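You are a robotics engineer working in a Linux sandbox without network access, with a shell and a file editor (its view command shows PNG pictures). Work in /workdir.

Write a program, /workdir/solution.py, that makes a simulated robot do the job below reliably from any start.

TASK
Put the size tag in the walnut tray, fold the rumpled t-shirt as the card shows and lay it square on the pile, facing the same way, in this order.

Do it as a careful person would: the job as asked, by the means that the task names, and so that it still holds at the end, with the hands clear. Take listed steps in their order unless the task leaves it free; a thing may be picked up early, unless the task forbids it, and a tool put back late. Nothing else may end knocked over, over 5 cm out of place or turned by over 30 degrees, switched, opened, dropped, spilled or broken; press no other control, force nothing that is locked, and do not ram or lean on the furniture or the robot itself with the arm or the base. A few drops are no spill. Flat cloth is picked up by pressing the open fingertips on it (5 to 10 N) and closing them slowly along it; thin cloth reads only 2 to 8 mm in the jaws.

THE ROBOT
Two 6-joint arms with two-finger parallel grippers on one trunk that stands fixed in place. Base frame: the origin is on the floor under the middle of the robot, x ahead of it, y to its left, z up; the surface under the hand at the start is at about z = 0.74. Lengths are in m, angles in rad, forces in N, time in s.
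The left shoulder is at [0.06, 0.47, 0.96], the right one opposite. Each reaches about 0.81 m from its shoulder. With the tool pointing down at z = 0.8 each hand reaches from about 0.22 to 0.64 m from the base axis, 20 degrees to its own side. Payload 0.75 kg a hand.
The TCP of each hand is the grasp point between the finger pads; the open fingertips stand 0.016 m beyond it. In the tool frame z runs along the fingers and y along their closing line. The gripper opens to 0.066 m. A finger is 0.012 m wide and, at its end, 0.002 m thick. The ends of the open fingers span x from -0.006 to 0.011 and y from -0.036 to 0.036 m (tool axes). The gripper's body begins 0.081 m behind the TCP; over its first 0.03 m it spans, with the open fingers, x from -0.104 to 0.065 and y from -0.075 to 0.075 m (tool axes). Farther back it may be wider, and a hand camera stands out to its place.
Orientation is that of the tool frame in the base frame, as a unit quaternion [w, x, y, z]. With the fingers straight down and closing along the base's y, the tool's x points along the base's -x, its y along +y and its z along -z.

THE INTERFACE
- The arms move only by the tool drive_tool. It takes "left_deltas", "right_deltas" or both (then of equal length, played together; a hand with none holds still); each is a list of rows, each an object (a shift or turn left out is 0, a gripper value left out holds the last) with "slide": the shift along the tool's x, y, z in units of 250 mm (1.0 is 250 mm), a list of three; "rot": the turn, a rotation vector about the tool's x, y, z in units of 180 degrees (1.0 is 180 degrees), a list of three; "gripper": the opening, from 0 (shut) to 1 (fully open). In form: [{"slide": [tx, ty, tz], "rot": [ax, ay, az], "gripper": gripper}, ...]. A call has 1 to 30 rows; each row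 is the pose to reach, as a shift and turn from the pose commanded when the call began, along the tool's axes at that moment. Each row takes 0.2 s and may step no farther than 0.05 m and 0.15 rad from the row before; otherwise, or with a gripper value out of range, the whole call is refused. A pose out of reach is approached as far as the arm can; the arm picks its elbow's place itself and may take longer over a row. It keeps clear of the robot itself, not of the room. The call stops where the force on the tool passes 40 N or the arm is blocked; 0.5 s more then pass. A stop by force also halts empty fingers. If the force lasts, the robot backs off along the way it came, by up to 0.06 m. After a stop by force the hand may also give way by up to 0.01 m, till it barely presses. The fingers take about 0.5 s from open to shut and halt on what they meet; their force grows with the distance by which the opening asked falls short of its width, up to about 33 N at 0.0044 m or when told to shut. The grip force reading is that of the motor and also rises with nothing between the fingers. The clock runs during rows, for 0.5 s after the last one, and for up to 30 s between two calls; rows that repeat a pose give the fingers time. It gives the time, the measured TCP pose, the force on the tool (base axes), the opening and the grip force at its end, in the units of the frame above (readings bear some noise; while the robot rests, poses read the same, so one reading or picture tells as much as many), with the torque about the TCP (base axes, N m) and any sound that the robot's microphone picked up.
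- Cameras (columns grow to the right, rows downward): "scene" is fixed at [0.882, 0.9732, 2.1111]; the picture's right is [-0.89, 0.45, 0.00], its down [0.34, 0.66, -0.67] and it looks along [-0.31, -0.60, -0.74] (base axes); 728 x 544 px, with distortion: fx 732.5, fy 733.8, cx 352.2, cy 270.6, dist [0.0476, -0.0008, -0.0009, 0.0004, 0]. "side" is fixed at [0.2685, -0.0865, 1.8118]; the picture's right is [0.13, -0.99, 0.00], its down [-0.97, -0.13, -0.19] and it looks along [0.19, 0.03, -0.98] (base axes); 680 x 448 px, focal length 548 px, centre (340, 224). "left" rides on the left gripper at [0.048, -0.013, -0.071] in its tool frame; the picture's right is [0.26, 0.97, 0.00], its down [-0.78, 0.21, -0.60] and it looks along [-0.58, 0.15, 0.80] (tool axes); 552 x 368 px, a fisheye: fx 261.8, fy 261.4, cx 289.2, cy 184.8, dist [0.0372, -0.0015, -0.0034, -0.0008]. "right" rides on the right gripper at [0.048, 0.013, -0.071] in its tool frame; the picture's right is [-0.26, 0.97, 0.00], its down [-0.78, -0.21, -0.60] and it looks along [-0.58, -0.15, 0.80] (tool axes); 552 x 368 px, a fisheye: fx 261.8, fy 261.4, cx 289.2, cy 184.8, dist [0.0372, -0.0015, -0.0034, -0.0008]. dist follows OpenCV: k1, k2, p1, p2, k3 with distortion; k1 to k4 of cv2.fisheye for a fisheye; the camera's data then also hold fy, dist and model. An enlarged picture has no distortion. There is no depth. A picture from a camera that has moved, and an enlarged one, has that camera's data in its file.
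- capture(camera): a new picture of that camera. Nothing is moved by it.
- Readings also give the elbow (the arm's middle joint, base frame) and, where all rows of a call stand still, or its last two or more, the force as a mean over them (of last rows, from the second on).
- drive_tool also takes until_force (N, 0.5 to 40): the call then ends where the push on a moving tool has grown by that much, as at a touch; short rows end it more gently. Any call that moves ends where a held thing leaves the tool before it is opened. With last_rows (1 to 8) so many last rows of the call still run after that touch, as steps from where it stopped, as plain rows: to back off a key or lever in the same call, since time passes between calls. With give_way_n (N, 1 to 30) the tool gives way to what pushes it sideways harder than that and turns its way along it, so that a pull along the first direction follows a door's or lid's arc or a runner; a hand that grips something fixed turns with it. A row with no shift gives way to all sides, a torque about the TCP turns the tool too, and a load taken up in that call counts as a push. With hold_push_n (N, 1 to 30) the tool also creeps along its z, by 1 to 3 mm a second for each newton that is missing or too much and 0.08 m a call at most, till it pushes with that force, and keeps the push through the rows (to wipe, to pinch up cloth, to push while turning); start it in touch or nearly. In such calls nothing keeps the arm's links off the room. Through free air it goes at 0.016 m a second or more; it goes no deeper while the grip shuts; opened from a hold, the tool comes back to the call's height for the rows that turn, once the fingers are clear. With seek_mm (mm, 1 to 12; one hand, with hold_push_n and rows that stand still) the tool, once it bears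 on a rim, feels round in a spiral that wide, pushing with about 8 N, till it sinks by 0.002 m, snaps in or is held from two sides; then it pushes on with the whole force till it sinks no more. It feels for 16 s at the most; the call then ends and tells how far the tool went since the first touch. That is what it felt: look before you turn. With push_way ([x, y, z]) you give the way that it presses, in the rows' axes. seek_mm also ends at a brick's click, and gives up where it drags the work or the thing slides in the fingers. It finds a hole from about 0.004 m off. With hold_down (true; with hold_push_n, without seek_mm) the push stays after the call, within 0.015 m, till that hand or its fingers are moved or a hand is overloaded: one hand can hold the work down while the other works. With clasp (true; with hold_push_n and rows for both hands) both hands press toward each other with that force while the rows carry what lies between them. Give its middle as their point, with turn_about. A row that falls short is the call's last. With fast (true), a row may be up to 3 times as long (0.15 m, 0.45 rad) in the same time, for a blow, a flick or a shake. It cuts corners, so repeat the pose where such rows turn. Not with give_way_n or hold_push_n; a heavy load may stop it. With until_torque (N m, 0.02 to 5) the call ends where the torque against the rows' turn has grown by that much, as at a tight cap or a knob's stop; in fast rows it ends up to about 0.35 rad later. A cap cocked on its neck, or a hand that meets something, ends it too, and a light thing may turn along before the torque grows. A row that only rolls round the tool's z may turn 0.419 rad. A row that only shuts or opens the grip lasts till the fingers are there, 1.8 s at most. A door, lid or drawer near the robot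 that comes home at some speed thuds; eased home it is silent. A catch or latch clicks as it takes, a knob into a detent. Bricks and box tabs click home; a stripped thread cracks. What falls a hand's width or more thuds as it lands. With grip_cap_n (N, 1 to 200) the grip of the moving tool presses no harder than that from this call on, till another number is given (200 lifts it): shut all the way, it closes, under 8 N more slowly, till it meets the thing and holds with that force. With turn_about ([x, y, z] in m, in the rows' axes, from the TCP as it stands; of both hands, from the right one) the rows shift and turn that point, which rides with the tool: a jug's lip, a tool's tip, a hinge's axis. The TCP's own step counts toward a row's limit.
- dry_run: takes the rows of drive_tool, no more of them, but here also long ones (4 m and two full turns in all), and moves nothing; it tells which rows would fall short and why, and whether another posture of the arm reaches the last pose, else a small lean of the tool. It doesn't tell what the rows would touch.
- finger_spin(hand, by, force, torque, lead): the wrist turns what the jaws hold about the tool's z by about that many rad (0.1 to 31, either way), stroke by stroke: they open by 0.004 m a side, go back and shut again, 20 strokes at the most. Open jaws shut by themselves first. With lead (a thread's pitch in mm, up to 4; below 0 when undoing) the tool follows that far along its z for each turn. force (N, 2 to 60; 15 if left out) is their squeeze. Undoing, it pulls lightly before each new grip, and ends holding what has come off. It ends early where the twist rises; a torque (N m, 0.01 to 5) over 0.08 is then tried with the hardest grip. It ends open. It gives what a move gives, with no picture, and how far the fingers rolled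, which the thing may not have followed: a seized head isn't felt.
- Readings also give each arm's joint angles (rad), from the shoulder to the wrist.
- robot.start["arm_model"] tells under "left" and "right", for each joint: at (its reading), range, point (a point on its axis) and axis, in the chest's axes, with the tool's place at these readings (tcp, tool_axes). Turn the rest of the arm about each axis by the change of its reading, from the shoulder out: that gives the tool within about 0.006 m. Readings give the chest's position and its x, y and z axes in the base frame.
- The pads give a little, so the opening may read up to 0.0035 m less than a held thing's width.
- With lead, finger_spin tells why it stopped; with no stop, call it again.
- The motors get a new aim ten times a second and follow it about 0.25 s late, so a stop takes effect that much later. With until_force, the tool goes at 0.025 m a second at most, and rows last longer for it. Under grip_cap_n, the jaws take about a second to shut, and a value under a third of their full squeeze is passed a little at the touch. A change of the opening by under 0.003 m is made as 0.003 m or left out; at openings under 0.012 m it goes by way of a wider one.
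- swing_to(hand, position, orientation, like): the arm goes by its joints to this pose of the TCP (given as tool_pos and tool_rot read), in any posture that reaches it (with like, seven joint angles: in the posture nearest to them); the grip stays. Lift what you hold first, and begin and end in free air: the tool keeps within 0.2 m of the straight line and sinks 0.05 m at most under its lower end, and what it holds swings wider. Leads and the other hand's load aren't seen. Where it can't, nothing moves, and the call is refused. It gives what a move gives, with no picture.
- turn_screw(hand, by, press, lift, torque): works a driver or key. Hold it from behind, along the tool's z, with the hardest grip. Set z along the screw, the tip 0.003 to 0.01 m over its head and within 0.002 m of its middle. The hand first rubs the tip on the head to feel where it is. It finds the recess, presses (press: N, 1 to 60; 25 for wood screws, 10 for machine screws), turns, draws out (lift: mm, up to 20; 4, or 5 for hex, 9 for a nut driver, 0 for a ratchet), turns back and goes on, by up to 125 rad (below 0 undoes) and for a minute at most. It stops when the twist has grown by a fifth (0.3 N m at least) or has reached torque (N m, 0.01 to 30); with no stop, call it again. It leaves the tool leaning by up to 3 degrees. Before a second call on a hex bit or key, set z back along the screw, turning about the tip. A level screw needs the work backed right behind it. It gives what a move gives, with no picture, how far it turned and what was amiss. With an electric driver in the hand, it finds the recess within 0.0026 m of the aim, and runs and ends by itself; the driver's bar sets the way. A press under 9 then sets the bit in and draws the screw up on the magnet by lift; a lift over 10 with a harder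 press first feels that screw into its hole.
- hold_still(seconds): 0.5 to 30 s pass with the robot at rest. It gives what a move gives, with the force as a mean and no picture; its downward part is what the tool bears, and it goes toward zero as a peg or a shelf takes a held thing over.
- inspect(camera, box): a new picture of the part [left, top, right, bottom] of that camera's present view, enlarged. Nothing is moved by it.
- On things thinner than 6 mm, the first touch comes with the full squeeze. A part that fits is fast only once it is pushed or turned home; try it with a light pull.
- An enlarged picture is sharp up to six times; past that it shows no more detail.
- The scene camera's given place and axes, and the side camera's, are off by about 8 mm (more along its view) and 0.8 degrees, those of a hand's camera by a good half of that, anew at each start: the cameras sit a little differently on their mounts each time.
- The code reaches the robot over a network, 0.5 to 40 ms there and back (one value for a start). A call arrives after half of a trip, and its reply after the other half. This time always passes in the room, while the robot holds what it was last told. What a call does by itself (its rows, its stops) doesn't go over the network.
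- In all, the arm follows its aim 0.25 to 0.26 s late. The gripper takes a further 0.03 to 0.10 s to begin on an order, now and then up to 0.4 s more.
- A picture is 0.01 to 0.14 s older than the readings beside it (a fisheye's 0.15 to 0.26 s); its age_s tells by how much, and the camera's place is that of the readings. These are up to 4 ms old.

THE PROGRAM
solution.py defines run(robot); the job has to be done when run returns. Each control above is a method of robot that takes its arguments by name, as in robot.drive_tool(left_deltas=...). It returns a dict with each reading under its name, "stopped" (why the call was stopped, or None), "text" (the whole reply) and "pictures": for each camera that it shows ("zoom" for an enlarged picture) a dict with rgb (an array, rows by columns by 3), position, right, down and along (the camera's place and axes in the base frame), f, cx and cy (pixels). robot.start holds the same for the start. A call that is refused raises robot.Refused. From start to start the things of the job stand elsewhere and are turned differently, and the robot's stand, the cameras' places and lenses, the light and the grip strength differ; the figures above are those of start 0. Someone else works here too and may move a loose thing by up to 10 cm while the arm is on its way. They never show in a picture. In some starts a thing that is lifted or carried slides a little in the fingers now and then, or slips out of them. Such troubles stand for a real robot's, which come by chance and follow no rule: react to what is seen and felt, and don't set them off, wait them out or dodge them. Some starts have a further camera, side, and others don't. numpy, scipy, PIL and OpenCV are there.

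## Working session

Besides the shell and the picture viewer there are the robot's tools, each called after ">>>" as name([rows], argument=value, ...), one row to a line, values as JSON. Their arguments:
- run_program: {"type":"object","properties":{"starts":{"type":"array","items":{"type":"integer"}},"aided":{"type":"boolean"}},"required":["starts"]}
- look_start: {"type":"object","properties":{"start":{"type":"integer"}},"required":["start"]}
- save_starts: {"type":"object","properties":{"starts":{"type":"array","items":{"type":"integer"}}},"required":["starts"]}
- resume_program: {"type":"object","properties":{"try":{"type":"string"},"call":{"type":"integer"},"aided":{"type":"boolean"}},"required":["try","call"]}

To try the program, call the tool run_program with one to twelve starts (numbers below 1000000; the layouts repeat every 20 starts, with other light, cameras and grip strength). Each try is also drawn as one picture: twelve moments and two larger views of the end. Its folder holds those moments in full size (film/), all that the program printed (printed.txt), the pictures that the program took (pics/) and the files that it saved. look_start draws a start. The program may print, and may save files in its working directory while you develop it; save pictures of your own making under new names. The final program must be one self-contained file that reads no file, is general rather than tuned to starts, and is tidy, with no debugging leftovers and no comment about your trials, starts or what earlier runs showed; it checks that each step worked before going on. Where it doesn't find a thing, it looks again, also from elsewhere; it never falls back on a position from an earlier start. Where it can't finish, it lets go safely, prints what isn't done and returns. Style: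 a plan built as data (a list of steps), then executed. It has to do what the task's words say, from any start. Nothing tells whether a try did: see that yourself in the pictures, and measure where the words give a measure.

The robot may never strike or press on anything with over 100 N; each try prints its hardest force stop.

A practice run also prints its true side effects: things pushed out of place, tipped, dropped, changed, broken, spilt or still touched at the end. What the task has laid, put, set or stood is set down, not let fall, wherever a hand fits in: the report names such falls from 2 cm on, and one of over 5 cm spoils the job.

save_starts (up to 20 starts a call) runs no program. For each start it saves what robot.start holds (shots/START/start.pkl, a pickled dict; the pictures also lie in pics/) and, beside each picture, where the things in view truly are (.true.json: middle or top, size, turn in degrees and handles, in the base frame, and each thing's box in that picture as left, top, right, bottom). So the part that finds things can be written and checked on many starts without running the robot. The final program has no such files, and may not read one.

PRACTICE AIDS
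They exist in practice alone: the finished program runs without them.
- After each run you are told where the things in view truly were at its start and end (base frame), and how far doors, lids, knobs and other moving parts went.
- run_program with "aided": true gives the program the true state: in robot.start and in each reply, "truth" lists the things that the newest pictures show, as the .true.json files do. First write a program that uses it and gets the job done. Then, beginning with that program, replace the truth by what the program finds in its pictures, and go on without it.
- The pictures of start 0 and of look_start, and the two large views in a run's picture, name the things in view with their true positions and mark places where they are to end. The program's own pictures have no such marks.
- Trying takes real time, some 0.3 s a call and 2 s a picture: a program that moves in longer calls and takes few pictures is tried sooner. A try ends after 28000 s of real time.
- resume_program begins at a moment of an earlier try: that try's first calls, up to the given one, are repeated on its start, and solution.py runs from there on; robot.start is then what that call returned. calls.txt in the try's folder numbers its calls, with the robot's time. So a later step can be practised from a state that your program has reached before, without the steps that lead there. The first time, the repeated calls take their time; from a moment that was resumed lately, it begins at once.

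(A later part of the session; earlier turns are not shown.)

```bash
cd /workdir; cat dev/devkit.py; cat solution.py; cat dev/mock.py dev/looks.py
```

```text
import os, builtins, pickle, time, numpy as np
import core as C
from core import *
np.set_printoptions(precision=4,suppress=True,linewidth=220)
_log=None
def log(*a):
    global _log
    if _log is None: _log=open('log.txt','w')
    builtins.print(*a,file=_log); _log.flush()
def startno(): return int(os.getcwd().split('start')[-1].split('_')[0])
def things(tr):
    T={}
    for t in (tr['things'] if isinstance(tr,dict) else tr or []):
        if 'top' in t: continue
        n=t['name']; T['shirt' if n.startswith('rumpled') else ('top' if t['centre'][2]>0.76 else 'bottom') if n.startswith('folded') else n]=t
    return T
class Spy:
    """wraps the robot: keeps the newest truth and logs stops"""
    def __init__(s,r): s.r=r; s.start=r.start; s.Refused=r.Refused; s.T=things(r.start.get('truth'))
    def __getattr__(s,n):
        f=getattr(s.r,n)
        def g(**k):
            o=f(**k); s.T.update(things(o.get('truth')))
            if o.get('stopped'): log('  STOPPED',n,o['clock'],o['stopped'])
            if n=='drive_tool':
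                extra=[l for l in o['text'].split('\n') if l and not l.startswith(('left_','right_','chest','clock','left joints','right joints','stopped','stops so far','truth'))]
                if extra: log('  note',o['clock'],str(extra)[:300])
            return o
        return g
def save(name,obj): pickle.dump(obj,open(name+'.pkl','wb'))
def guarded(f):
    def run(robot):
        import traceback
        T0=time.time()
        try: f(Spy(robot))
        except Exception: log('CRASH',traceback.format_exc()); builtins.print('CRASH')
        log('real',round(time.time()-T0))
    return run
C.TRACE=log
LOOK=[(0.33,0.16,1.09,-1.65,-0.2),(0.45,0.15,1.09,-1.55,0.2)]
def perp(d): return vec(-d[1],d[0])
class X:
    """experiment bench"""
    def __init__(s,r):
        s.r=r; s.b=Body(r); s.n=0; s.y0=0.0
    def survey(s):
        b=s.b; V=[]
        for row in SURVEY:
            b.move({h:[mirrored(h,*row)] for h in HANDS},grip=1,rest=1); V+=[b.view(h) for h in HANDS]
        s.eyes={h:Eye([v for v in V if v.hand==h]) for h in HANDS}
        P=calibrate(V,{h:s.eyes[h].field for h in HANDS}); save('cal',(V,dict(s.r.T),P)); s.V=V
        g=Grid((0.12,0.9),(-0.72,0.6),0.003); ch=Chart(g,V,s.eyes,0.742); s.pile=find_pile(ch); b.room['pile']=(s.pile,0.785)
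        bare=ch.seen&(np.abs(ch.blue)<0.1)&(np.abs(ch.green)<0.1); col=np.abs(g.xy[0,:,1])<0.3
        s.edge=g.xy[np.argmax(bare[:,col].mean(1)>0.7),0,0]; log('edge',s.edge,'t',b.state['clock'])
    def cloth(s,V,z=0.744,foot=False):
        g=Grid((0.14,0.82),(s.y0-0.4,s.y0+0.4)); ch=Chart(g,V,s.eyes,z)
        return g,g.blobs(g.opened((ch.footprint if foot else ch.cloth)&(s.pile.distance(g.xy)>0.008),0.002))[0]
    def look(s,name,poses=LOOK,z=0.744):
        b=s.b; V=[]; rows=poses if b.aim('left')[0]+b.aim('right')[0]<0.8 else poses[::-1]
        for row in rows:
            if not b.move({h:[mirrored(h,*row,s.y0)] for h in HANDS},grip=1,rest=1): b.move({h:[mirrored(h,*row,s.y0)] for h in HANDS},grip=1,rest=1)
            if b.unsure: log('realign',{h:b.pose(h)-b.aim(h) for h in HANDS}); b.realign(); log('   after',{h:b.pose(h)-b.aim(h) for h in HANDS})
            V+=[b.view(h) for h in HANDS]
        s.n+=1; t=s.r.T.get('shirt'); save(f'look{s.n}_{name}',(V,dict(s.r.T))); s.V=V
        if t: log('==',name,'t',b.state['clock'],'own',t['own_corners'],'neck',t['neck'],'open',t['lies_open'],'top',t['top_z'])
        s.g,s.m=s.cloth(V,z); s.o=s.g.outline(s.m)
    def marks(s):
        t=s.r.T['shirt']; oc=np.array(t['own_corners'])[:,:2]; n=np.array(t['neck'][:2]); hem=(oc[0]+oc[1])/2
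        return oc,n,Box(hem,heading(n-hem),(1,1))
    def hang(s,end,angle,w,L,z=TABLE,yaw=None,lean=0.3,drag=0.0,endlean=None,first=None):
        """lifts what both hands hold and lays it down; the hands' line is across angle, they travel along d=way(angle)*sign(L)"""
        b=s.b; d=way(angle)*np.sign(L); L=abs(L); n=way(angle+np.pi/2); W={}
        rows=[(0.9*L+drag,L+0.06),(0.9*L+drag,L-0.01),(0.68*L+drag*0.7,0.62*L+0.01),(0.29*L,0.19*L+0.012),(0.146*L,0.035),(0,0.018)]
        mid=np.mean([b.aim(h)[:2] for h in HANDS],0); top=end-rows[0][0]*d; half=(mid+top)/2; half[0]=max(half[0],0.34)
        a0=heading(b.aim('left')[:2]-b.aim('right')[:2])-np.pi/2; a0=angle+wrap(a0-angle); w0=np.linalg.norm(b.aim('left')[:2]-b.aim('right')[:2])/2
        for h in HANDS:
            k=SIGN[h]; p=b.aim(h); yw=p[3]+angle-a0 if yaw is None else angle-k*yaw; ln=-k*n*lean; be=b.arms[h].bearing(end+k*w*n); yw=be+np.clip(yw-be,-1.1,1.1)
            W[h]=[raised(p,0.83)]
            for f,xy,zz in ((0.5,(mid+half)/2,0.74+0.6*L+0.03),(1,half,z+L+0.06)):
                a=a0+f*(angle-a0); W[h].append(pose_at(xy+k*(w0+f*(w-w0))*way(a+np.pi/2),max(zz,0.84),p[3]+f*(yw-p[3]),p[4:]+f*(lean*-k*way(a+np.pi/2)-p[4:])))
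            W[h]+=[pose_at(end-back*d+k*w*n,z+up,yw,ln-(0 if endlean is None else endlean*d*max(0,1-back/(0.6*L)))) for back,up in rows]
        ok=b.move(W); log('hung',ok,[b.opening(h) for h in HANDS],{h:b.pose(h)-W[h][-1] for h in HANDS})
    def tips(s):
        g,m=s.cloth(s.V,foot=True); return [t for t in find_tips(g,m) if t[2]<1.8]
    def pair_of(s,tips): return max(((l,r) for l in tips for r in tips if l[0][1]-r[0][1]>0.08),key=lambda p:p[0][0][1]-p[1][0][1]-1.5*(p[0][0][0]+p[1][0][0]))
    def pass1(s,xh):
        l,r=s.pair_of(s.tips()); pinch(s.b,{h:(t[0]+0.012*way(t[1]),t[1]) for h,t in zip(HANDS,(l,r))},grip=0.55,over=0.88)
        s.hang(vec(xh,s.y0),0,0.155,-0.41,yaw=0.8); let_go(s.b,HANDS)
    def pass1_horn(s):
        tips=s.tips(); oc,n,F=s.marks(); A=min(tips,key=lambda t:np.linalg.norm(t[0]-oc[1])); H=min(tips,key=lambda t:np.linalg.norm(t[0]-n)); log('A,H',A,H)
        pinch(s.b,{h:(t[0]+0.011*way(t[1]),t[1]) for h,t in zip(HANDS,(H,A))},grip=0.45,over=0.9)
        s.hang(vec(0.6,s.y0+0.05),0,0.17,0.36,yaw=0.6); let_go(s.b,HANDS)
    def side_pass(s):
        oc,n,F=s.marks(); pinch(s.b,{'left':(oc[2]+F.axes.T@[-0.008,-0.014],F.angle-1.3),'right':(oc[1]+F.axes.T@[0.012,-0.012],F.angle-0.8)})
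        s.hang(vec(0.6,s.y0+0.04),0,0.155,0.36,yaw=0.6); let_go(s.b,HANDS)
    def shoulders(s,xh,a):
        b=s.b; oc,n,F=s.marks(); F=Box(n,F.angle,(1,1)); L=F.local(s.g.xy[s.m]); sp={}; back=[]
        for h in HANDS:
            top=L[:,0]>-0.12; ac=min(a,(L[top,1]*SIGN[h]).max()-0.02); al=L[np.abs(L[:,1]-SIGN[h]*ac)<0.003,0].max()-0.015
            sp[h]=(F.world(al,SIGN[h]*ac),F.angle-1.9*SIGN[h]); back.append((al,ac))
        al,ac=np.array(back).T; w=(np.hypot(ac,0.6*al).mean()); log('shoulder',al,ac,w); pinch(b,sp)
        s.hang(vec(xh+0.41+al.mean()*0.8,s.y0),0,w,0.41+al.mean()*0.6,yaw=0.9,lean=0.2,drag=0.025); let_go(b,HANDS)
    def hem_pass(s,xh,away,corners=True,f=0.0925):
        b=s.b; oc,n,F=s.marks(); c=oc[[0,1]] if away else oc[[1,0]]; sp={}
        for h,p,q in zip(HANDS,c,c[::-1]):
            near=s.g.xy[s.m&(np.linalg.norm(s.g.xy-p,axis=2)<0.04)]; u=unit(near.mean(0)-p); sp[h]=(p+0.016*u,heading(u))
        pinch(b,sp,grip=0.45); k=1 if away else -1
        s.hang(vec(xh-0.014*k,s.y0),0,0.142,0.41*k,yaw=0.8,drag=0.015)
        if corners:
            W={h:[np.r_[xh-0.018*k,s.y0+SIGN[h]*(0.103+0.039*np.cos(t)),0.76+0.035*np.sin(t),b.aim(h)[3:]] for t in np.linspace(0,np.pi,5)[1:]] for h in HANDS}
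            b.move(W,step=0.025); log('corners',{h:b.pose(h)-W[h][-1] for h in HANDS})
        let_go(b,HANDS,0.4)
    def frame(s):
        oc,n,F=s.marks(); L=F.local(s.o); F=Box(F.world(np.percentile(L[np.abs(L[:,1])<0.06,0],15),0),F.angle,(1,1)); return F
    def arc(s,h,to,height,z=0.764,n=6):
        a=s.b.aim(h); p=s.b.pose(h)[:2]
        return [pose_at(p+(to-p)*(1-np.cos(t))/2,0.757+(z-0.757)*t/np.pi+height*np.sin(t),a[3],a[4:]) for t in np.linspace(0,np.pi,n+1)[1:]]
    def sleeve_spot(s,F,k,where):
        L=F.local(s.o)*[1,k]; up=L[L[:,0]>0.2]
        if where=='tip': return up[np.argmax(up[:,1]+0.3*up[:,0])]+[-0.008,-0.016]
        return vec(where,L[np.abs(L[:,0]-where)<0.004,1].max()-0.014)
    def park(s,h): s.b.move({h:[mirrored(h,0.42,0.26,0.93,-0.8,0.1,s.y0)]})
    def sleeves(s,where,f=0.0925):
        b=s.b; F=s.frame()
        for h in HANDS:
            k=SIGN[F.axes[1,1]>0 and h or HANDS[h=='left']]; p=s.sleeve_spot(F,k,where); log('sleeve',h,p)
            pinch(b,{h:(F.world(p[0],k*p[1]),F.angle-0.3*k)},grip=0.45); y=2*f+0.012-(p[1]-0.015)
            W={h:s.arc(h,F.world(p[0],k*y),0.35*(p[1]-y))}; b.move(W,step=0.035); log('laid',b.pose(h)-W[h][-1],b.opening(h)); let_go(b,[h],0.4); s.park(h)
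    def side(s,F,h,f=0.0925):
        b=s.b; k=SIGN[h]; o=HANDS[h=='left']; L=F.local(s.o)*[1,k]; corner=L[np.argmax(L[:,1]-L[:,0])]
        P={o:corner+[0.02,-0.011],h:s.sleeve_spot(F,k,0.3)}; log('side',h,P)
        pinch(b,{n:(F.world(p[0],k*p[1]),F.angle) for n,p in P.items()},grip=0.42); W={}
        for n,p in P.items():
            y=2*f+0.012-(p[1]-0.014); W[n]=s.arc(n,F.world(p[0],k*y),max(0.035,0.35*(p[1]-y)))
        b.move(W,step=0.035); log('laid',{n:b.pose(n)-W[n][-1] for n in W},[b.opening(n) for n in W]); let_go(b,HANDS,0.4)
    def strip(s):
        oc,n,F=s.marks(); B=Box(s.g.xy[s.m].mean(0),F.angle,(0.4,0.185)).fitted(s.o); return B
    def hem(s,total=0.212,sweep=0.015):
        b=s.b; B=s.strip(); L=B.local(s.o); lo=-B.size[0]/2; hi=L[:,0].max(); log('strip',B.middle,np.degrees(B.angle),B.size,hi-lo)
        k=np.sign(B.axes[1,1]); w=0.068
        for inset in (0.014,0.022,0.03,0.04):
            sp={h:(B.world(lo+inset,k*SIGN[h]*w),B.angle+np.pi/2) for h in HANDS}
            if pinch_poses(b,sp,TABLE,0.45): break
        pinch(b,sp,grip=0.45); end=2*(hi-total)-lo-0.014-(inset+0.015)
        W={h:s.arc(h,B.world(end,k*SIGN[h]*w),0.115,0.772,8) for h in HANDS}
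        b.move(W,step=0.04); log('laid',inset,{n:b.pose(n)-W[n][-1] for n in W},[b.opening(n) for n in W])
        b.set_grip(HANDS,0.3); b.move({h:[shifted(b.aim(h),np.r_[sweep*B.axes[0],0.004])] for h in HANDS}); let_go(b,HANDS,0.3)
    def packet(s):
        oc,n,F=s.marks(); c=s.g.xy[s.m].mean(0); B=Box(c,heading(n-c),(0.21,0.185)).fitted(s.o); log('packet',B.middle,np.degrees(B.angle),B.size,np.ptp(B.local(s.o),axis=0)); return B
    def turn(s,end,angle,sign,swap=False,inset=0.008,grip=0.55):
        b=s.b; B=s.packet(); w=B.size[1]/2-0.02; P=[B.world(-B.size[0]/2+inset,k*w) for k in (1,-1)]
        P.sort(key=lambda p:p[0] if swap else -p[1]); pinch(b,{h:(p,B.angle+np.pi/2) for h,p in zip(HANDS,P)},grip=grip,over=0.87)
        s.hang(np.array(end),angle,w+0.002,0.21*sign,drag=0.025,endlean=0.45,lean=0.4); let_go(b,HANDS,0.4)
    def single(s,mode):
        b=s.b; B=s.packet(); t=s.r.T['top']; c=np.array(t['centre'][:2]); Q=Box(c,np.radians(t['yaw_deg'] if 'yaw_deg' in t else np.degrees(s.pile.angle)-90)+np.pi/2,(0.229,0.189)); Q=Box(c,s.pile.angle,(0.229,0.189)); h='right'; b.room.pop('pile')
        b.move({'left':[mirrored('left',0.4,0.3,1.05,-1.2,0.2)]})
        if mode=='lift':
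            pinch(b,{h:(B.world(-B.size[0]/2+0.008,0),B.angle+np.pi/2)},grip=0.55); a=b.aim(h); yw=a[3]+wrap(Q.angle-B.angle)
            W=[raised(a,0.85),pose_at(B.middle,1.03,a[3])]+[pose_at(Q.world(al,0),0.782+up,yw) for al,up in ((0.1,0.26),(0.1,0.2),(0.05,0.14),(-0.045,0.052),(-0.075,0.035),(-0.105,0.02))]
        else:
            loc=vec(0,-1) if mode=='side' else vec(1,-1); p=loc*(B.size/2-0.012); pinch(b,{h:(B.world(*p),B.angle+(0 if mode=='side' else 0.8))},grip=0.55); a=b.aim(h); yw=a[3]+wrap(Q.angle-B.angle); e=Q.world(*p); u=unit(e-a[:2])
            W=[pose_at(a[:2]+0.03*u,0.82,a[3],a[4:]),pose_at(a[:2]+0.07*u,0.845,a[3],a[4:]),pose_at(e-0.06*u,0.845,yw),pose_at(e,0.802,yw)]
        b.move({h:W},step=0.035); let_go(b,[h],0.4); V=[]
        for d in ((-0.1,0.02,0.0),(0.0,-0.05,1.2)):
            b.move({h:[pose_at(c+d[:2],1.06,d[2])]},grip=1,rest=1); V.append(b.view(h))
        s.n+=1; save(f'pile{s.n}_{mode}',(V,dict(s.r.T)))
    def pile_truth(s,name):
        b=s.b; c=np.array(s.r.T['top']['centre'][:2]); b.move({'right':[pose_at(c+[-0.08,-0.03],1.02,0.3)]},grip=1,rest=1); v=b.view('right'); s.n+=1; save(f'pile{s.n}_{name}',([v],dict(s.r.T)))
        T=s.r.T; log(name,b.state['clock'],{k:(T[k]['centre'],turned(T[k])) for k in ('top','bottom','size tag')}); return Box(T['bottom']['centre'][:2],np.radians(turned(T['bottom']))+np.pi/2,(0.222,0.185))
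    def push(s,B,side,shift,spin=0.0,lean=0.3,z=0.009):
        b=s.b; h='right'; nrm=-vec(*side)@B.axes; depth=np.abs(side)@B.size/2; u=unit(shift); c=B.middle-u*depth/(u@nrm); face=heading(nrm); ln=lean*nrm
        if abs(wrap(face-b.arms[h].bearing(c)))>2.5: face=wrap(face+np.pi); ln=ln*0
        tips=lambda p,zz,f=0: pose_at(p-0.016*ln,TABLE+0.016+zz,face+f*spin,ln)
        b.move({h:[tips(c-0.04*nrm,0.1),tips(c-0.035*nrm,0.03),tips(c-0.03*nrm,z)]},grip=1); err=b.aim(h)[:3]-b.pose(h)[:3]; log(' err',err)
        rot=lambda f: turn(UP*spin*f)[:2,:2]
        W=[shifted(tips(B.middle+f*np.array(shift)+rot(f)@(c-0.006*nrm-B.middle),z,f),err*[0,0,1]) for f in np.linspace(0,1,5)]
        b.move({h:W},step=0.025); log(' pushed to',B.middle+shift,np.degrees(B.angle+spin)-90,b.pose(h)-b.aim(h),b.state['right_force'])
        a=b.aim(h); b.move({h:[shifted(a,-0.025*nrm),raised(shifted(a,-0.03*nrm),0.88)]})
    def press_drag(s,xy,z,shift,depth):
        b=s.b; h='right'; P=pinch_poses(b,{h:(xy,1.57)},z,1); b.move({h:[raised(P[h],0.88)]},grip=1); press_down(b,P,1); a=shifted(b.aim(h),-depth*UP)
        b.nudge({h:a}); log(' force',b.state['right_force']); b.move({h:[shifted(a,shift)]},step=0.02); log(' dragged',shift,b.pose(h)-b.aim(h),b.state['right_force']); b.move({h:[raised(b.aim(h),0.9)]})
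def turned(t): return [v for k,v in t.items() if 'deg' in k or 'turn' in k or 'yaw' in k][0]
import sys; sys.path.insert(0,'/workdir/dev')
from devkit import *
class U(X):
    def release(s,d,wipe,grip=0.35):
        b=s.b
        if wipe:
            b.set_grip(HANDS,grip); b.move({h:[shifted(b.aim(h),np.r_[wipe*d,0.003])] for h in HANDS},step=0.02)
        let_go(b,HANDS,grip if wipe else 0.45)
    def p1(s,xh):
        g,m=s.cloth(s.V,foot=True); tips=find_tips(g,m); log('tips',tips)
        l,r=max(((l,r) for l in tips for r in tips if l[0][1]-r[0][1]>0.08),key=lambda p:p[0][0][1]-p[1][0][1]-1.5*(p[0][0][0]+p[1][0][0])-0.05*(p[0][2]+p[1][2]))
        pinch(s.b,{h:(t[0]+0.012*way(t[1]),t[1]) for h,t in zip(HANDS,(l,r))},grip=0.55,over=0.88)
        s.hang(vec(xh,s.y0),0,0.155,-0.39,yaw=0.8); let_go(s.b,HANDS)
    def spread(s,xs,a,P):
        b=s.b; oc,n,F=s.marks(); F=Box(n,F.angle,(1,1)); L=F.local(s.g.xy[s.m]); sp={}; back=[]
        for h in HANDS:
            k=SIGN[h]*np.sign(F.axes[1,1]); top=L[:,0]>-0.12; ac=min(a,(L[top,1]*k).max()-0.02); al=L[np.abs(L[:,1]-k*ac)<0.003,0].max()-0.015
            sp[h]=(F.world(al,k*ac),F.angle-1.9*k); back.append((al,ac))
        al,ac=np.array(back).T; w=(np.hypot(ac,0.6*al).mean()); log('shoulder',al,ac,w); pinch(b,sp)
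        lay(b,vec(xs,s.y0),0,0.375,span=w+P['t']/2,drag=0.015,tilt=P['tilt']*0.6,limit=s.limit); s.release(vec(-1,0),P['wipe']*0.6)
    def line_ends(s,F,w,hem,top):
        L=F.local(s.g.xy[s.m]); u=L[np.abs(L[:,1]-w)<0.004,0]; return F.world(u.min()+hem,w),F.world(u.max()-top,w)
    def fold1(s,xn,P,f=0.095):
        b=s.b; oc,n,F=s.marks(); k=np.sign(F.axes[1,1])
        for hem in (0.022,0.035,0.05,0.065):
            a,c=s.line_ends(F,k*f,hem,0.016); sp={'left':(a,F.angle),'right':(c,F.angle)}
            if a[0]<s.limit-0.01 and pinch_poses(b,{'left':sp['left']},TABLE,P['g'],1.57): break
        log('fold1',hem,a,c); pinch(b,sp,grip=P['g'],turning=1.57)
        lay(b,vec(xn,s.y0),0,0.3,stretch=P['t'],drag=0.02,tilt=P['tilt'],limit=s.limit); s.release(vec(-1,0),P['wipe'])
    def fold2(s,P,W=0.188):
        b=s.b; o=s.o; ys=np.linspace(np.percentile(o[:,1],22),np.percentile(o[:,1],78),25); xs=[o[np.abs(o[:,1]-y)<0.004,0].min() for y in ys]; m,c=np.polyfit(ys,xs,1); y=ys.mean()
        F=Box((m*y+c,y),heading((-m,-1)),(1,1)); a,t=s.line_ends(F,W,0.022,0.016); log('fold2',np.degrees(F.angle),np.round(np.array(xs)-m*ys-c,3)[::4],a,t,'neck w',F.local(s.marks()[1]))
        pinch(b,{'left':(a,F.angle),'right':(t,F.angle)},grip=P['g']); d=F.axes[1]; Wy={}; H={'left':P['H'],'right':0.16}; D=np.linalg.norm(a-t)
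        for h,p in (('left',a),('right',t)):
            q=b.aim(h); Wy[h]=[]
            for f,down in ((0.25,0),(0.6,0),(1,0),(0.6,1),(0.25,1),(0,1)):
                dh=f*(0.16-P['H'])*1.3; shrink=(D-np.sqrt(D*D-dh*dh))/2
                Wy[h].append(pose_at(p-d*(f*H[h]*0.85+(0.012 if down and f else 0)+(0 if f else 0.006))-SIGN[h]*F.axes[0]*(P['t']-shrink),0.76+f*H[h],q[3],q[4:]-(d*P['tilt']*0.7*(1-f) if down else 0)))
        b.move(Wy,step=0.035); log('laid2',[b.opening(h) for h in HANDS],{h:b.pose(h)-Wy[h][-1] for h in HANDS}); s.release(d,P['wipe'])
    def mid(s,xn,P,Ln=0.227):
        b=s.b; B=s.strip(); L=B.local(s.o); hi=L[:,0].max(); log('strip',B.middle,np.degrees(B.angle),B.size,np.ptp(L,axis=0),'neck',B.local(s.marks()[1])); w=B.size[1]/2-0.02
        pinch(b,{h:(B.world(hi-Ln,SIGN[h]*w),B.angle+np.pi/2) for h in HANDS},grip=P['g']+0.05,turning=1.57)
        lay(b,vec(xn,s.y0),0,0.215,stretch=P['t']/2,tilt=P['tilt'],limit=s.limit,low=0.024); s.release(vec(-1,0),P['wipe']*0.7,0.4)
    def again(s,xn,P):
        b=s.b; B=s.packet(); w=B.size[1]/2-0.02
        pinch(b,{h:(B.world(-B.size[0]/2+P['in'],SIGN[h]*w),B.angle+np.pi/2) for h in HANDS},grip=0.65)
        lay(b,vec(xn,s.y0),0,0.21,stretch=P['t']/2,tilt=P['tilt'],limit=s.limit,low=0.024); s.release(vec(-1,0),P['wipe']*0.7,0.4)
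@guarded
def run(r):
    K=startno(); x=U(r); x.survey(); x.y0={11:0.04,1:0.06,18:-0.04,0:-0.04,6:-0.02,19:-0.02}.get(K%20,0.0); x.limit={8:0.625,7:0.62,6:0.635,11:0.645}.get(K%20,0.68)
    base=dict(a=0.125,t=0.003,tilt=0.45,wipe=0.03,g=0.5,H=0.16,kind='U'); base['in']=0.014
    P=dict(base,**{13:{},33:dict(wipe=0),53:dict(wipe=0,tilt=0),8:dict(H=0.09),28:dict(g=0.35,t=0.0),7:dict(a=0.14,t=0.007),9:dict(H=0.09,g=0.65),19:dict(a=0.11,tilt=0.7,wipe=0),11:dict(t=0.007,tilt=0),18:dict(g=0.35,tilt=0.7,H=0.09),73:dict(kind='F'),38:dict(kind='F')}[K]); log(P)
    xn=max(0.3,x.edge+0.025)
    x.p1(0.265); x.look('pass1')
    if P['kind']=='U':
        x.spread(max(0.285,x.edge+0.012),P['a'],P); x.look('spread'); x.fold1(xn,P); x.look('fold1'); x.fold2(P); x.look('strip'); x.mid(xn,P); x.look('packet',z=0.752); x.again(xn+0.02,P); x.look('again',z=0.752)
    else:
        x.shoulders(0.255,0.125); x.look('shoulders'); F=x.frame(); x.side(F,'left'); x.look('left'); x.side(F,'right'); x.look('strip'); x.hem(); x.look('hem',z=0.752)
        x.turn((0.43,x.y0),-np.pi/2,1,inset=0.014,grip=0.65); x.look('turn1',z=0.752); x.turn((xn,x.y0),0,-1,swap=True,inset=0.014,grip=0.65); x.look('turn2',z=0.752)
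"""kinematic stand-in: replays a run's survey, then shows a drawn flat shirt; checks the row limits"""
import sys,os,pickle,runpy,numpy as np,cv2,types
sys.path.insert(0,'/workdir/dev')
import core as C
from scipy.spatial.transform import Rotation as Rot
class Refused(Exception): pass
class Mock:
    Refused=Refused
    def __init__(s,run,looks=None):
        s.V,s.T=pickle.load(open(f'/workdir/runs/{run}/cal.pkl','rb'))[:2]; s.k=0; s.t=0; s.looks=looks or []
        if 'shirt' not in s.T: s.T['shirt']=s.T['rumpled green t-shirt']
        s.pose={h:C.frame_of(C.mirrored(h,0.3,0.15,1.05,0,0)) for h in C.HANDS}; s.g={h:0.066 for h in C.HANDS}; s.start=s.state(); s.start['pictures']={}
        s.field={h:C.clear_field([v for v in s.V if v.hand==h]) for h in C.HANDS}; s.calls=0
    def state(s):
        d={'clock':round(s.t,1),'stopped':None,'text':''}
        for h in C.HANDS:
            p,R=s.pose[h]; p=p.copy(); p[2]=max(p[2]+0.005,0.757)
            d[h+'_tool_pos']=p; d[h+'_tool_rot']=np.roll(Rot.from_matrix(R).as_quat(),1); d[h+'_opening']=s.g[h]; d[h+'_force']=[0,0,0]; d[h+'_finger_force']=0; d[h+'_joint angles']=[0]*7
        return d
    def drive_tool(s,**k):
        n=set(); s.calls+=1
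        for h in C.HANDS:
            rows=k.get(h+'_deltas')
            if not rows: continue
            n.add(len(rows)); p0,R0=s.pose[h]; p,R=p0,R0
            for r in rows:
                q=p0+R0@np.array(r['slide'])*0.25; Q=R0@C.turn(np.array(r['rot'])*np.pi)
                if np.linalg.norm(q-p)>0.05 or np.linalg.norm(C.rotvec_of(R.T@Q))>0.15: raise Refused(f'step {h} {np.linalg.norm(q-p)} {np.linalg.norm(C.rotvec_of(R.T@Q))}')
                p,R=q,Q
                if 'gripper' in r: s.g[h]=max(0.003,r['gripper']*0.066)
            s.pose[h]=(p,R)
        assert len(n)==1 and max(n)<=30
        s.t+=0.5+0.2*max(n); return s.state()
    def swing_to(s,**k): return s.state()
    def capture(s,camera):
        v=[v for v in s.V if v.hand==camera][min(s.k//2,len(s.V)//2-1)]; s.k+=1; T=dict(s.T); st=s.state(); p,R=st[camera+'_tool_pos'],s.pose[camera][1]; rgb=v.rgb
        if s.k<=len(s.V): p,R=v.arm.forward(v.joints)
        ax=v.mount_axes@R.T; pic=dict(rgb=rgb,position=p+R@v.mount_place,right=ax[0],down=ax[1],along=ax[2],f=v.focal[0],fy=v.focal[1],cx=v.centre[0],cy=v.centre[1],dist=v.lens[3::-1])
        if s.k>len(s.V):
            w=C.View(camera,v.arm,pic,p,R); rgb=np.zeros_like(rgb); rgb[:]=(180,165,135)
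            import inspect; name=[f.frame.f_locals.get('name') for f in inspect.stack(0) if f.function=='look']; name=name[0] if name else 'pass1'; N='N' in open('log.txt').read().split('edge')[1].split('\n')[1]
            half=np.array([(0,0),(0,.155),(.24,.155),(.235,.185),(.32,.235),(.385,.13),(.405,.068),(.42,.054),(.41,0)]); xh=float(os.environ.get('XH',0.26)); F=C.Box((xh,0),0,(1,1)); M=np.array([(0,-.155),(0,.155),(.32,.235),(.32,-.235),(.41,0)])
            side=None
            if name=='spread': F=C.Box((0.655,0),np.pi,(1,1))
            if name in('fold1','strip') and 'U' in open('log.txt').read().split('edge')[1].split('\n')[1]: F=C.Box((0.39,0.2),-np.pi/2,(1,1))
            if name in('strip','hem','packet','again','turn1','turn2'): half[:,1]=np.minimum(half[:,1],0.0925)
            if name in('hem','packet','again','turn1','turn2'): half[:,0]=np.maximum(half[:,0],0.2)
            if name=='turn1': F=C.Box((0.43,-0.21),np.pi/2,(1,1))
            if name in('packet','again','turn2'): F=C.Box((0.1,0),0,(1,1))
            P=np.r_[half,half[::-1]*[1,-1]]; P[:,1]=np.maximum(P[:,1],-0.0925 if name=='fold1' else -1); P=F.world(*P.T); M=np.c_[F.world(*M.T),np.full(5,0.74)].tolist()
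            P=np.vstack([np.linspace(a,b,12) for a,b in zip(P,np.roll(P,-1,0))]); cv2.fillPoly(rgb,[w.pixels(np.c_[P,np.full(len(P),0.744)]).astype(np.int32)],(55,110,70)); pic['rgb']=rgb
            T['shirt']=dict(T['shirt'],neck=M[4],own_corners=M[:4])
        return {'pictures':{camera:pic},'truth':list(T.values())}
if __name__=='__main__':
    d='/tmp/mock_start'+sys.argv[2]; os.makedirs(d,exist_ok=True); os.chdir(d); m=Mock(sys.argv[1])
    runpy.run_path('/workdir/solution.py')['run'](m); print('calls',m.calls,'t',m.t); print(open('log.txt').read()[-int(sys.argv[3]):])
from t_map import *
import sys
def load_looks(r):
    V,T,X,eyes=survey(r); out=[]
    for f in sorted(glob.glob(f'/workdir/runs/{r}/look*.pkl'),key=lambda f:int(f.split('look')[-1].split('_')[0])):
        W,T=pickle.load(open(f,'rb'))[:2]; out.append((f.split('look')[-1][:-4],W,T))
    return eyes,out
def sheet(runs,cols=5,xs=(0.16,0.72),ys=(-0.29,0.29),cell=0.002,names=None,z=0.744):
    ims=[];lab=[]
    for r in runs:
        eyes,L=load_looks(r); g=C.Grid(xs,ys,cell)
        if names: L=[l for l in L if any(n in l[0] for n in names)]
        for k in range(cols if not names else len(L)):
            if k<len(L):
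                im=flip(rgb_of(g,L[k][1],eyes,z)); im=np.clip(im.astype(float)**0.85*2.6,0,255).astype(np.uint8); ims.append(im); lab.append(r[4:].replace('start','')+' '+L[k][0])
            else: ims.append(np.zeros((4,4,3),np.uint8)); lab.append('')
    montage(ims,cols,'/workdir/v/a.png',lab)
if __name__=='__main__':
    sheet([f'{sys.argv[1]}_start{k}' for k in sys.argv[3:]],int(sys.argv[2]))
```

View /workdir/start0/pics/000_scene.png

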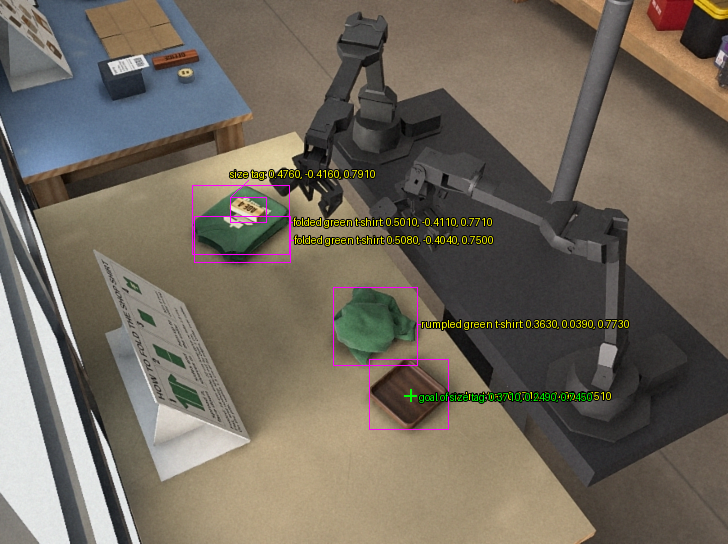

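```bash
cd /workdir/dev; cat t_map.py cam.py; ls ../runs | tr '\n' ' '; python3 looks.py 018 6 11 13 8 9 73 38
```

```text
from t_cal import *
import os,glob
def survey(r):
    f=f'/workdir/runs/{r}/cal.pkl'
    if not os.path.exists(f):
        if r.startswith('011'): arms,V,T=views_of(r)
        else: V,T=pickle.load(open(f'/workdir/runs/{r}/survey.pkl','rb'))[:2]
        F={h:C.clear_field([v for v in V if v.hand==h]) for h in C.HANDS}; X=C.calibrate(V,F); pickle.dump((V,T,X),open(f,'wb'))
    V,T,X=pickle.load(open(f,'rb'))
    return V,T,X,{h:C.Eye([v for v in V if v.hand==h]) for h in C.HANDS}
def rgb_of(grid,V,eyes,z=0.742):
    L=[grid.sample(v,v.rgb,z,eyes[v.hand].field) for v in V]; w=np.array([np.where(s>0.5,s,0)**24 for _,s in L])
    return ((np.array([l for l,_ in L])*w[...,None]).sum(0)/(w.sum(0)[...,None]+1e-20)).astype(np.uint8)
def flip(a): return np.ascontiguousarray(a[::-1,::-1])
def pix(grid,P): return np.round((np.array(grid.xy.shape[:2])-1-(np.asarray(P)[...,:2]-grid.origin)/grid.cell)[...,::-1]).astype(np.int32)
def edge(im,m,col): m=flip(m).astype(np.uint8); im[(m>0)&(cv2.erode(m,np.ones((3,3)))==0)]=col
if __name__=='__main__':
    ims=[]
    for r in ['014_start20','011_start6','011_start27','011_start12']:
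        V,T,X,eyes=survey(r); g=C.Grid((0.12,0.9),(-0.72,0.6),0.003); t0=time.time(); ch=C.Chart(g,V,eyes,0.742); print(r,len(X),eyes['left'].table,eyes['right'].table,time.time()-t0)
        im=flip(rgb_of(g,V,eyes)); edge(im,ch.footprint,(255,0,255)); ims.append(im)
        ims.append(flip(np.clip(128+np.dstack([ch.green*250,ch.green*250,ch.blue*300]),0,255).astype(np.uint8)))
        ims.append(flip(np.clip(200+ch.light*120,0,255).astype(np.uint8)))
    montage(ims,3,'../v/a.png')
import numpy as np, cv2, json, pickle, glob
from PIL import Image
def project(p, P):
    P=np.asarray(P,float); d=P-np.asarray(p['position'])
    x=d@np.asarray(p['right']); y=d@np.asarray(p['down']); z=d@np.asarray(p['along'])
    fx=p['f']; fy=p.get('fy',fx); k=p.get('dist'); m=p.get('model')
    if m=='fisheye':
        r=np.hypot(x,y)+1e-12; t=np.arctan2(r,z); t2=t*t
        td=t*(1+t2*(k[0]+t2*(k[1]+t2*(k[2]+t2*k[3])))); a=x/r*td; b=y/r*td
        bad=t>1.35
    else:
        zz=np.maximum(z,1e-3); a=x/zz; b=y/zz; bad=z<1e-3
        if k is not None:
            r2=a*a+b*b; g=1+r2*(k[0]+r2*(k[1]+r2*k[4])); bad=bad|(r2>2.5)
            a,b=a*g+2*k[2]*a*b+k[3]*(r2+2*a*a), b*g+k[2]*(r2+2*b*b)+2*k[3]*a*b
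    uv=np.stack([fx*a+p['cx'],fy*b+p['cy']],-1); uv[bad]=-1e4
    return uv
def ortho(p,z=0.74,x0=0.1,x1=1.0,y0=-0.75,y1=0.75,res=0.003):
    xs=np.arange(x1,x0,-res); ys=np.arange(y1,y0,-res)
    X,Y=np.meshgrid(xs,ys,indexing='ij')
    uv=project(p,np.stack([X,Y,np.full_like(X,z)],-1)).astype(np.float32)
    return cv2.remap(p['rgb'],uv[...,0],uv[...,1],cv2.INTER_LINEAR)
def load(png):
    p=json.load(open(png[:-4]+'.json')); p['rgb']=np.array(Image.open(png).convert('RGB')); return p
def start(s): return pickle.load(open(f'/workdir/shots/{s}/start.pkl','rb'))
def truth(s):
    T={}
    for f in sorted(glob.glob(f'/workdir/shots/{s}/pics/*.true.json')):
        for t in json.load(open(f))['things']:
            if 'top' in t: continue
            n=t['name']
            if n.startswith('folded'): n='top' if t['centre'][2]>0.76 else 'bottom'
            T.setdefault(n,t)
    return T
def montage(ims,cols,path,labels=None):
    h=max(i.shape[0] for i in ims); w=max(i.shape[1] for i in ims); rows=(len(ims)+cols-1)//cols
    M=np.zeros((rows*h,cols*w,3),np.uint8)
    for k,im in enumerate(ims):
        if im.ndim==2: im=np.dstack([im]*3)
        im=np.ascontiguousarray(im).copy()
        if labels: cv2.putText(im,str(labels[k]),(4,16),cv2.FONT_HERSHEY_SIMPLEX,0.5,(255,255,0),1,cv2.LINE_AA)
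        M[k//cols*h:k//cols*h+im.shape[0],k%cols*w:k%cols*w+im.shape[1]]=im
    Image.fromarray(M).save(path)
def pics(run,cam='*'):
    return sorted(glob.glob(f'/workdir/runs/{run}/pics/*_{cam}.png'))
002_start0 003_start0 004_start0 004_start10 004_start19 004_start8 005_start0 005_start10 005_start19 005_start7 005_start8 005_start9 006_start0 006_start27 006_start47 006_start7 007_start0 007_start13 007_start20 007_start33 007_start40 007_start53 008_start0 008_start13 008_start2 008_start20 008_start22 008_start33 009_start20 010_start13 011_start0 011_start12 011_start18 011_start27 011_start33 011_start6 014_start20 015_start11 015_start13 015_start26 015_start28 015_start31 015_start33 015_start46 015_start48 015_start51 015_start53 015_start6 015_start8 016_start13 016_start8 017_start11 017_start13 017_start16 017_start2 017_start28 017_start29 017_start31 017_start33 017_start48 017_start53 017_start8 017_start9 018_start11 018_start13 018_start18 018_start19 018_start28 018_start33 018_start38 018_start53 018_start7 018_start73 018_start8 018_start9 
```

View /workdir/v/a.png

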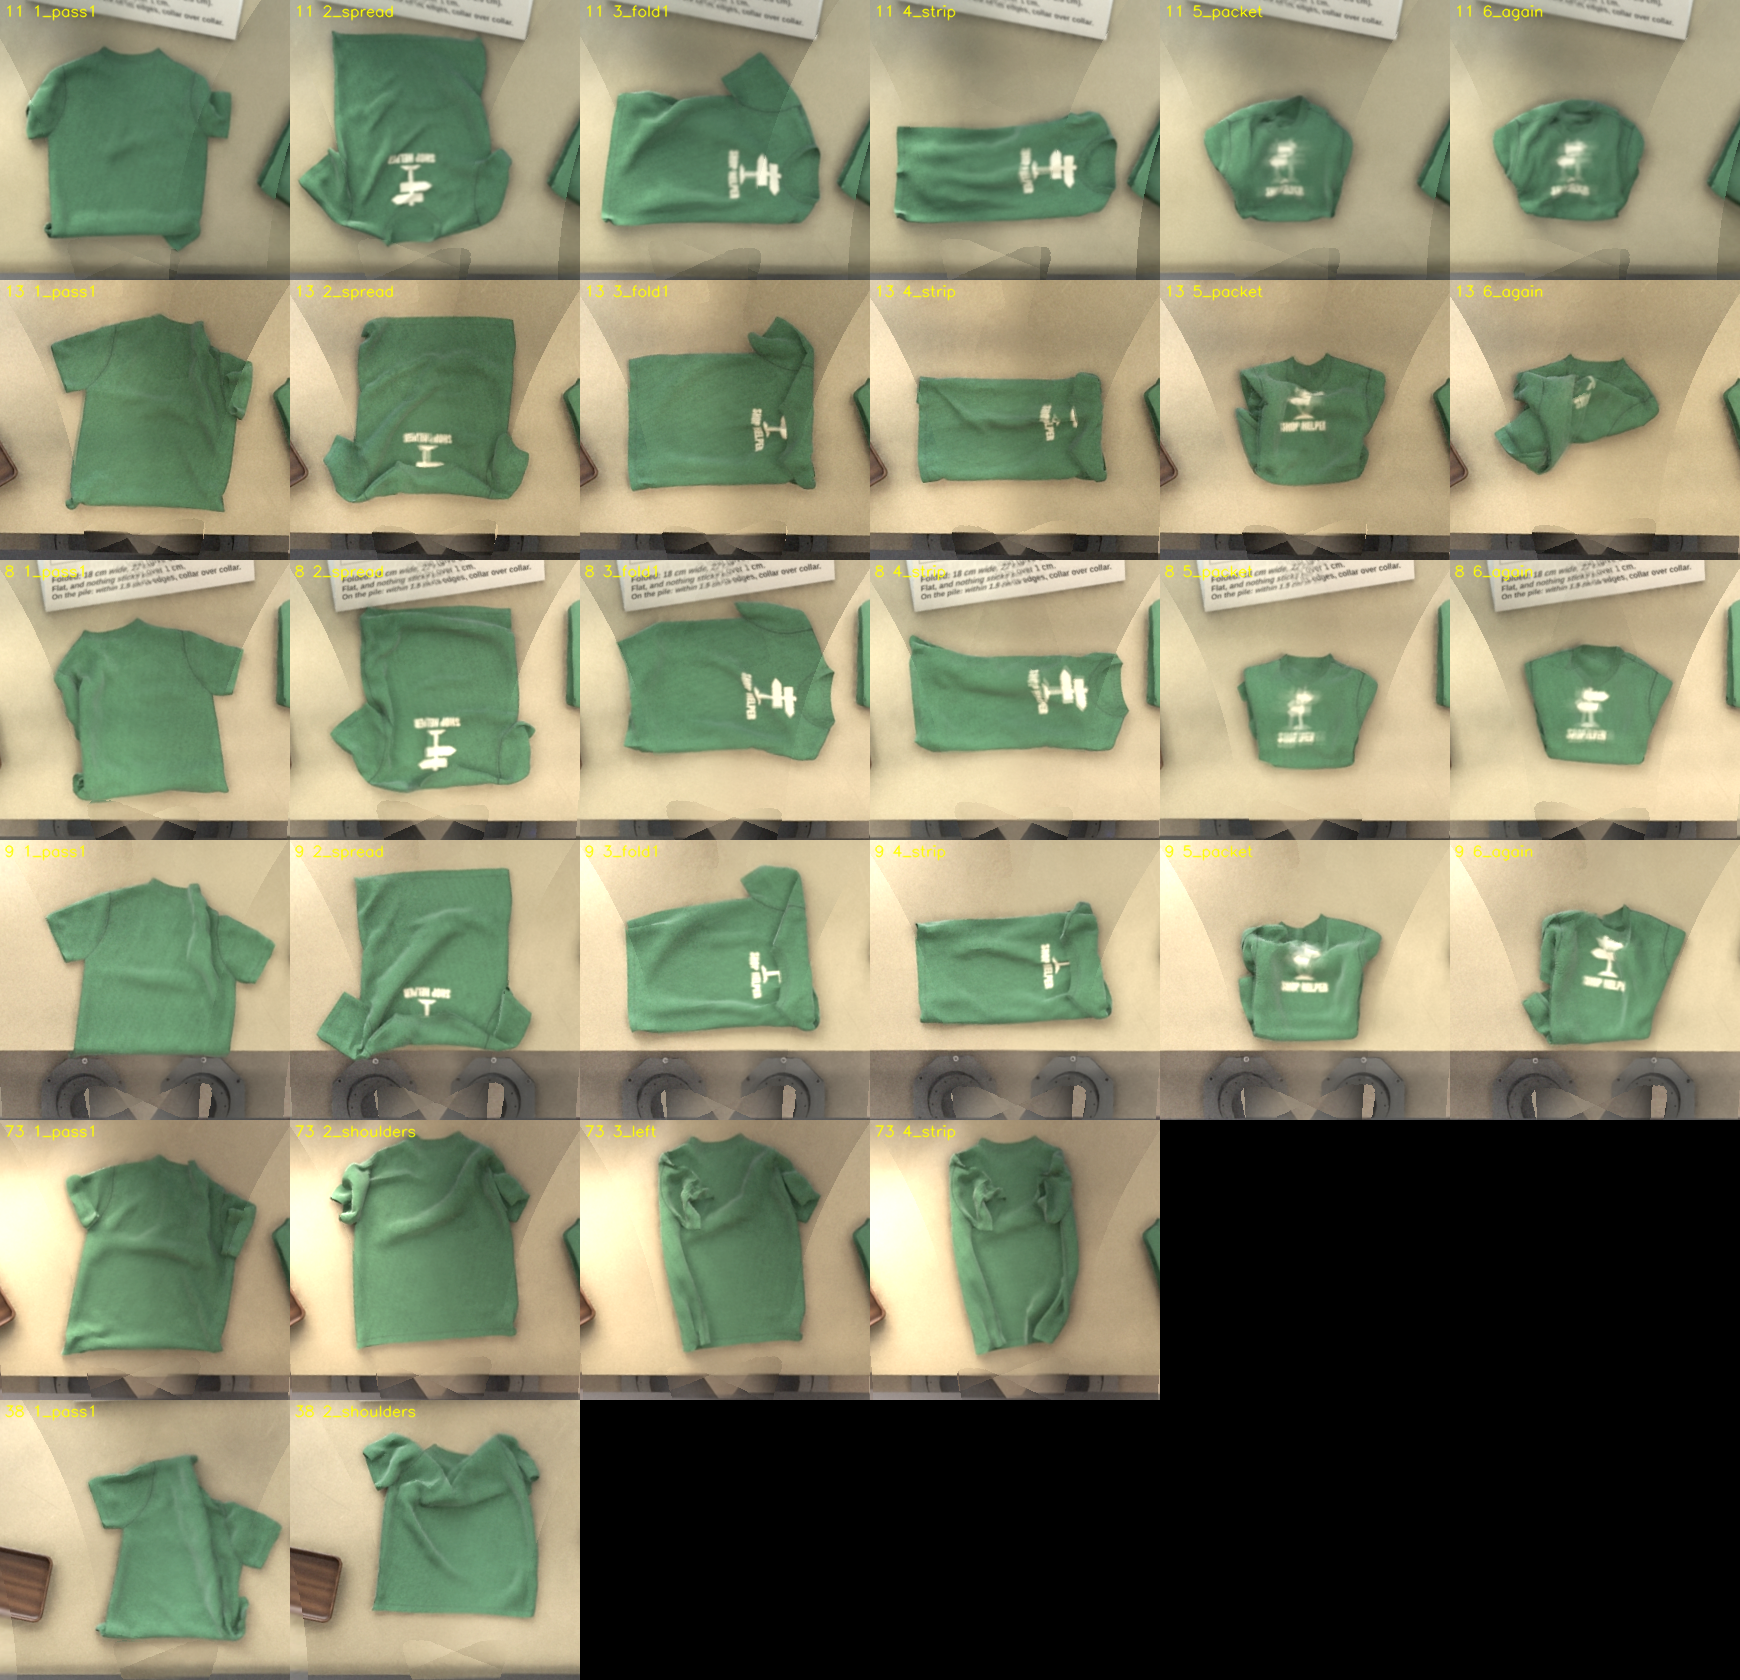

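```bash
cd /workdir/dev; cat exp015.py; for k in 11 13 26 28 31 33 46 48 51 53 6 8; do echo $k $(ls ../runs/015_start$k | grep -E 'look|pile' | tr '\n' ' '); done; python3 looks.py 015 7 11 13 31 33 51 53
```

```text
import sys; sys.path.insert(0,'/workdir/dev')
from devkit import *
@guarded
def run(r):
    K=startno(); x=X(r); x.survey(); x.y0={8:0.0,13:0.0,6:-0.02,11:0.03}[K%20]; xh=max(0.215,x.edge+0.015)
    x.pass1(xh+0.03); g,m=x.look('pass1')
    x.shoulders(g,m,xh,[0.13,0.155,0.18][K//20%3]); g,m=x.look('spread'); F=x.frame(g,m)
    x.side(F,g,m,'left'); g,m=x.look('left')
    x.side(F,g,m,'right'); g,m=x.look('right')
    x.hem(g,m); x.look('hem')
11 look1_pass1.pkl look2_spread.pkl look3_left.pkl look4_right.pkl look5_hem.pkl
13 look1_pass1.pkl look2_spread.pkl look3_left.pkl look4_right.pkl look5_hem.pkl
26 look1_pass1.pkl look2_spread.pkl look3_left.pkl look4_right.pkl look5_hem.pkl
28 look1_pass1.pkl look2_spread.pkl look3_left.pkl look4_right.pkl look5_hem.pkl
31 look1_pass1.pkl look2_spread.pkl look3_left.pkl
33 look1_pass1.pkl look2_spread.pkl look3_left.pkl look4_right.pkl look5_hem.pkl
46 look1_pass1.pkl look2_spread.pkl look3_left.pkl look4_right.pkl look5_hem.pkl
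48 look1_pass1.pkl look2_spread.pkl
51 look1_pass1.pkl look2_spread.pkl look3_left.pkl look4_right.pkl look5_hem.pkl
53 look1_pass1.pkl look2_spread.pkl look3_left.pkl look4_right.pkl look5_hem.pkl
6 look1_pass1.pkl look2_spread.pkl look3_left.pkl
8 look1_pass1.pkl
```

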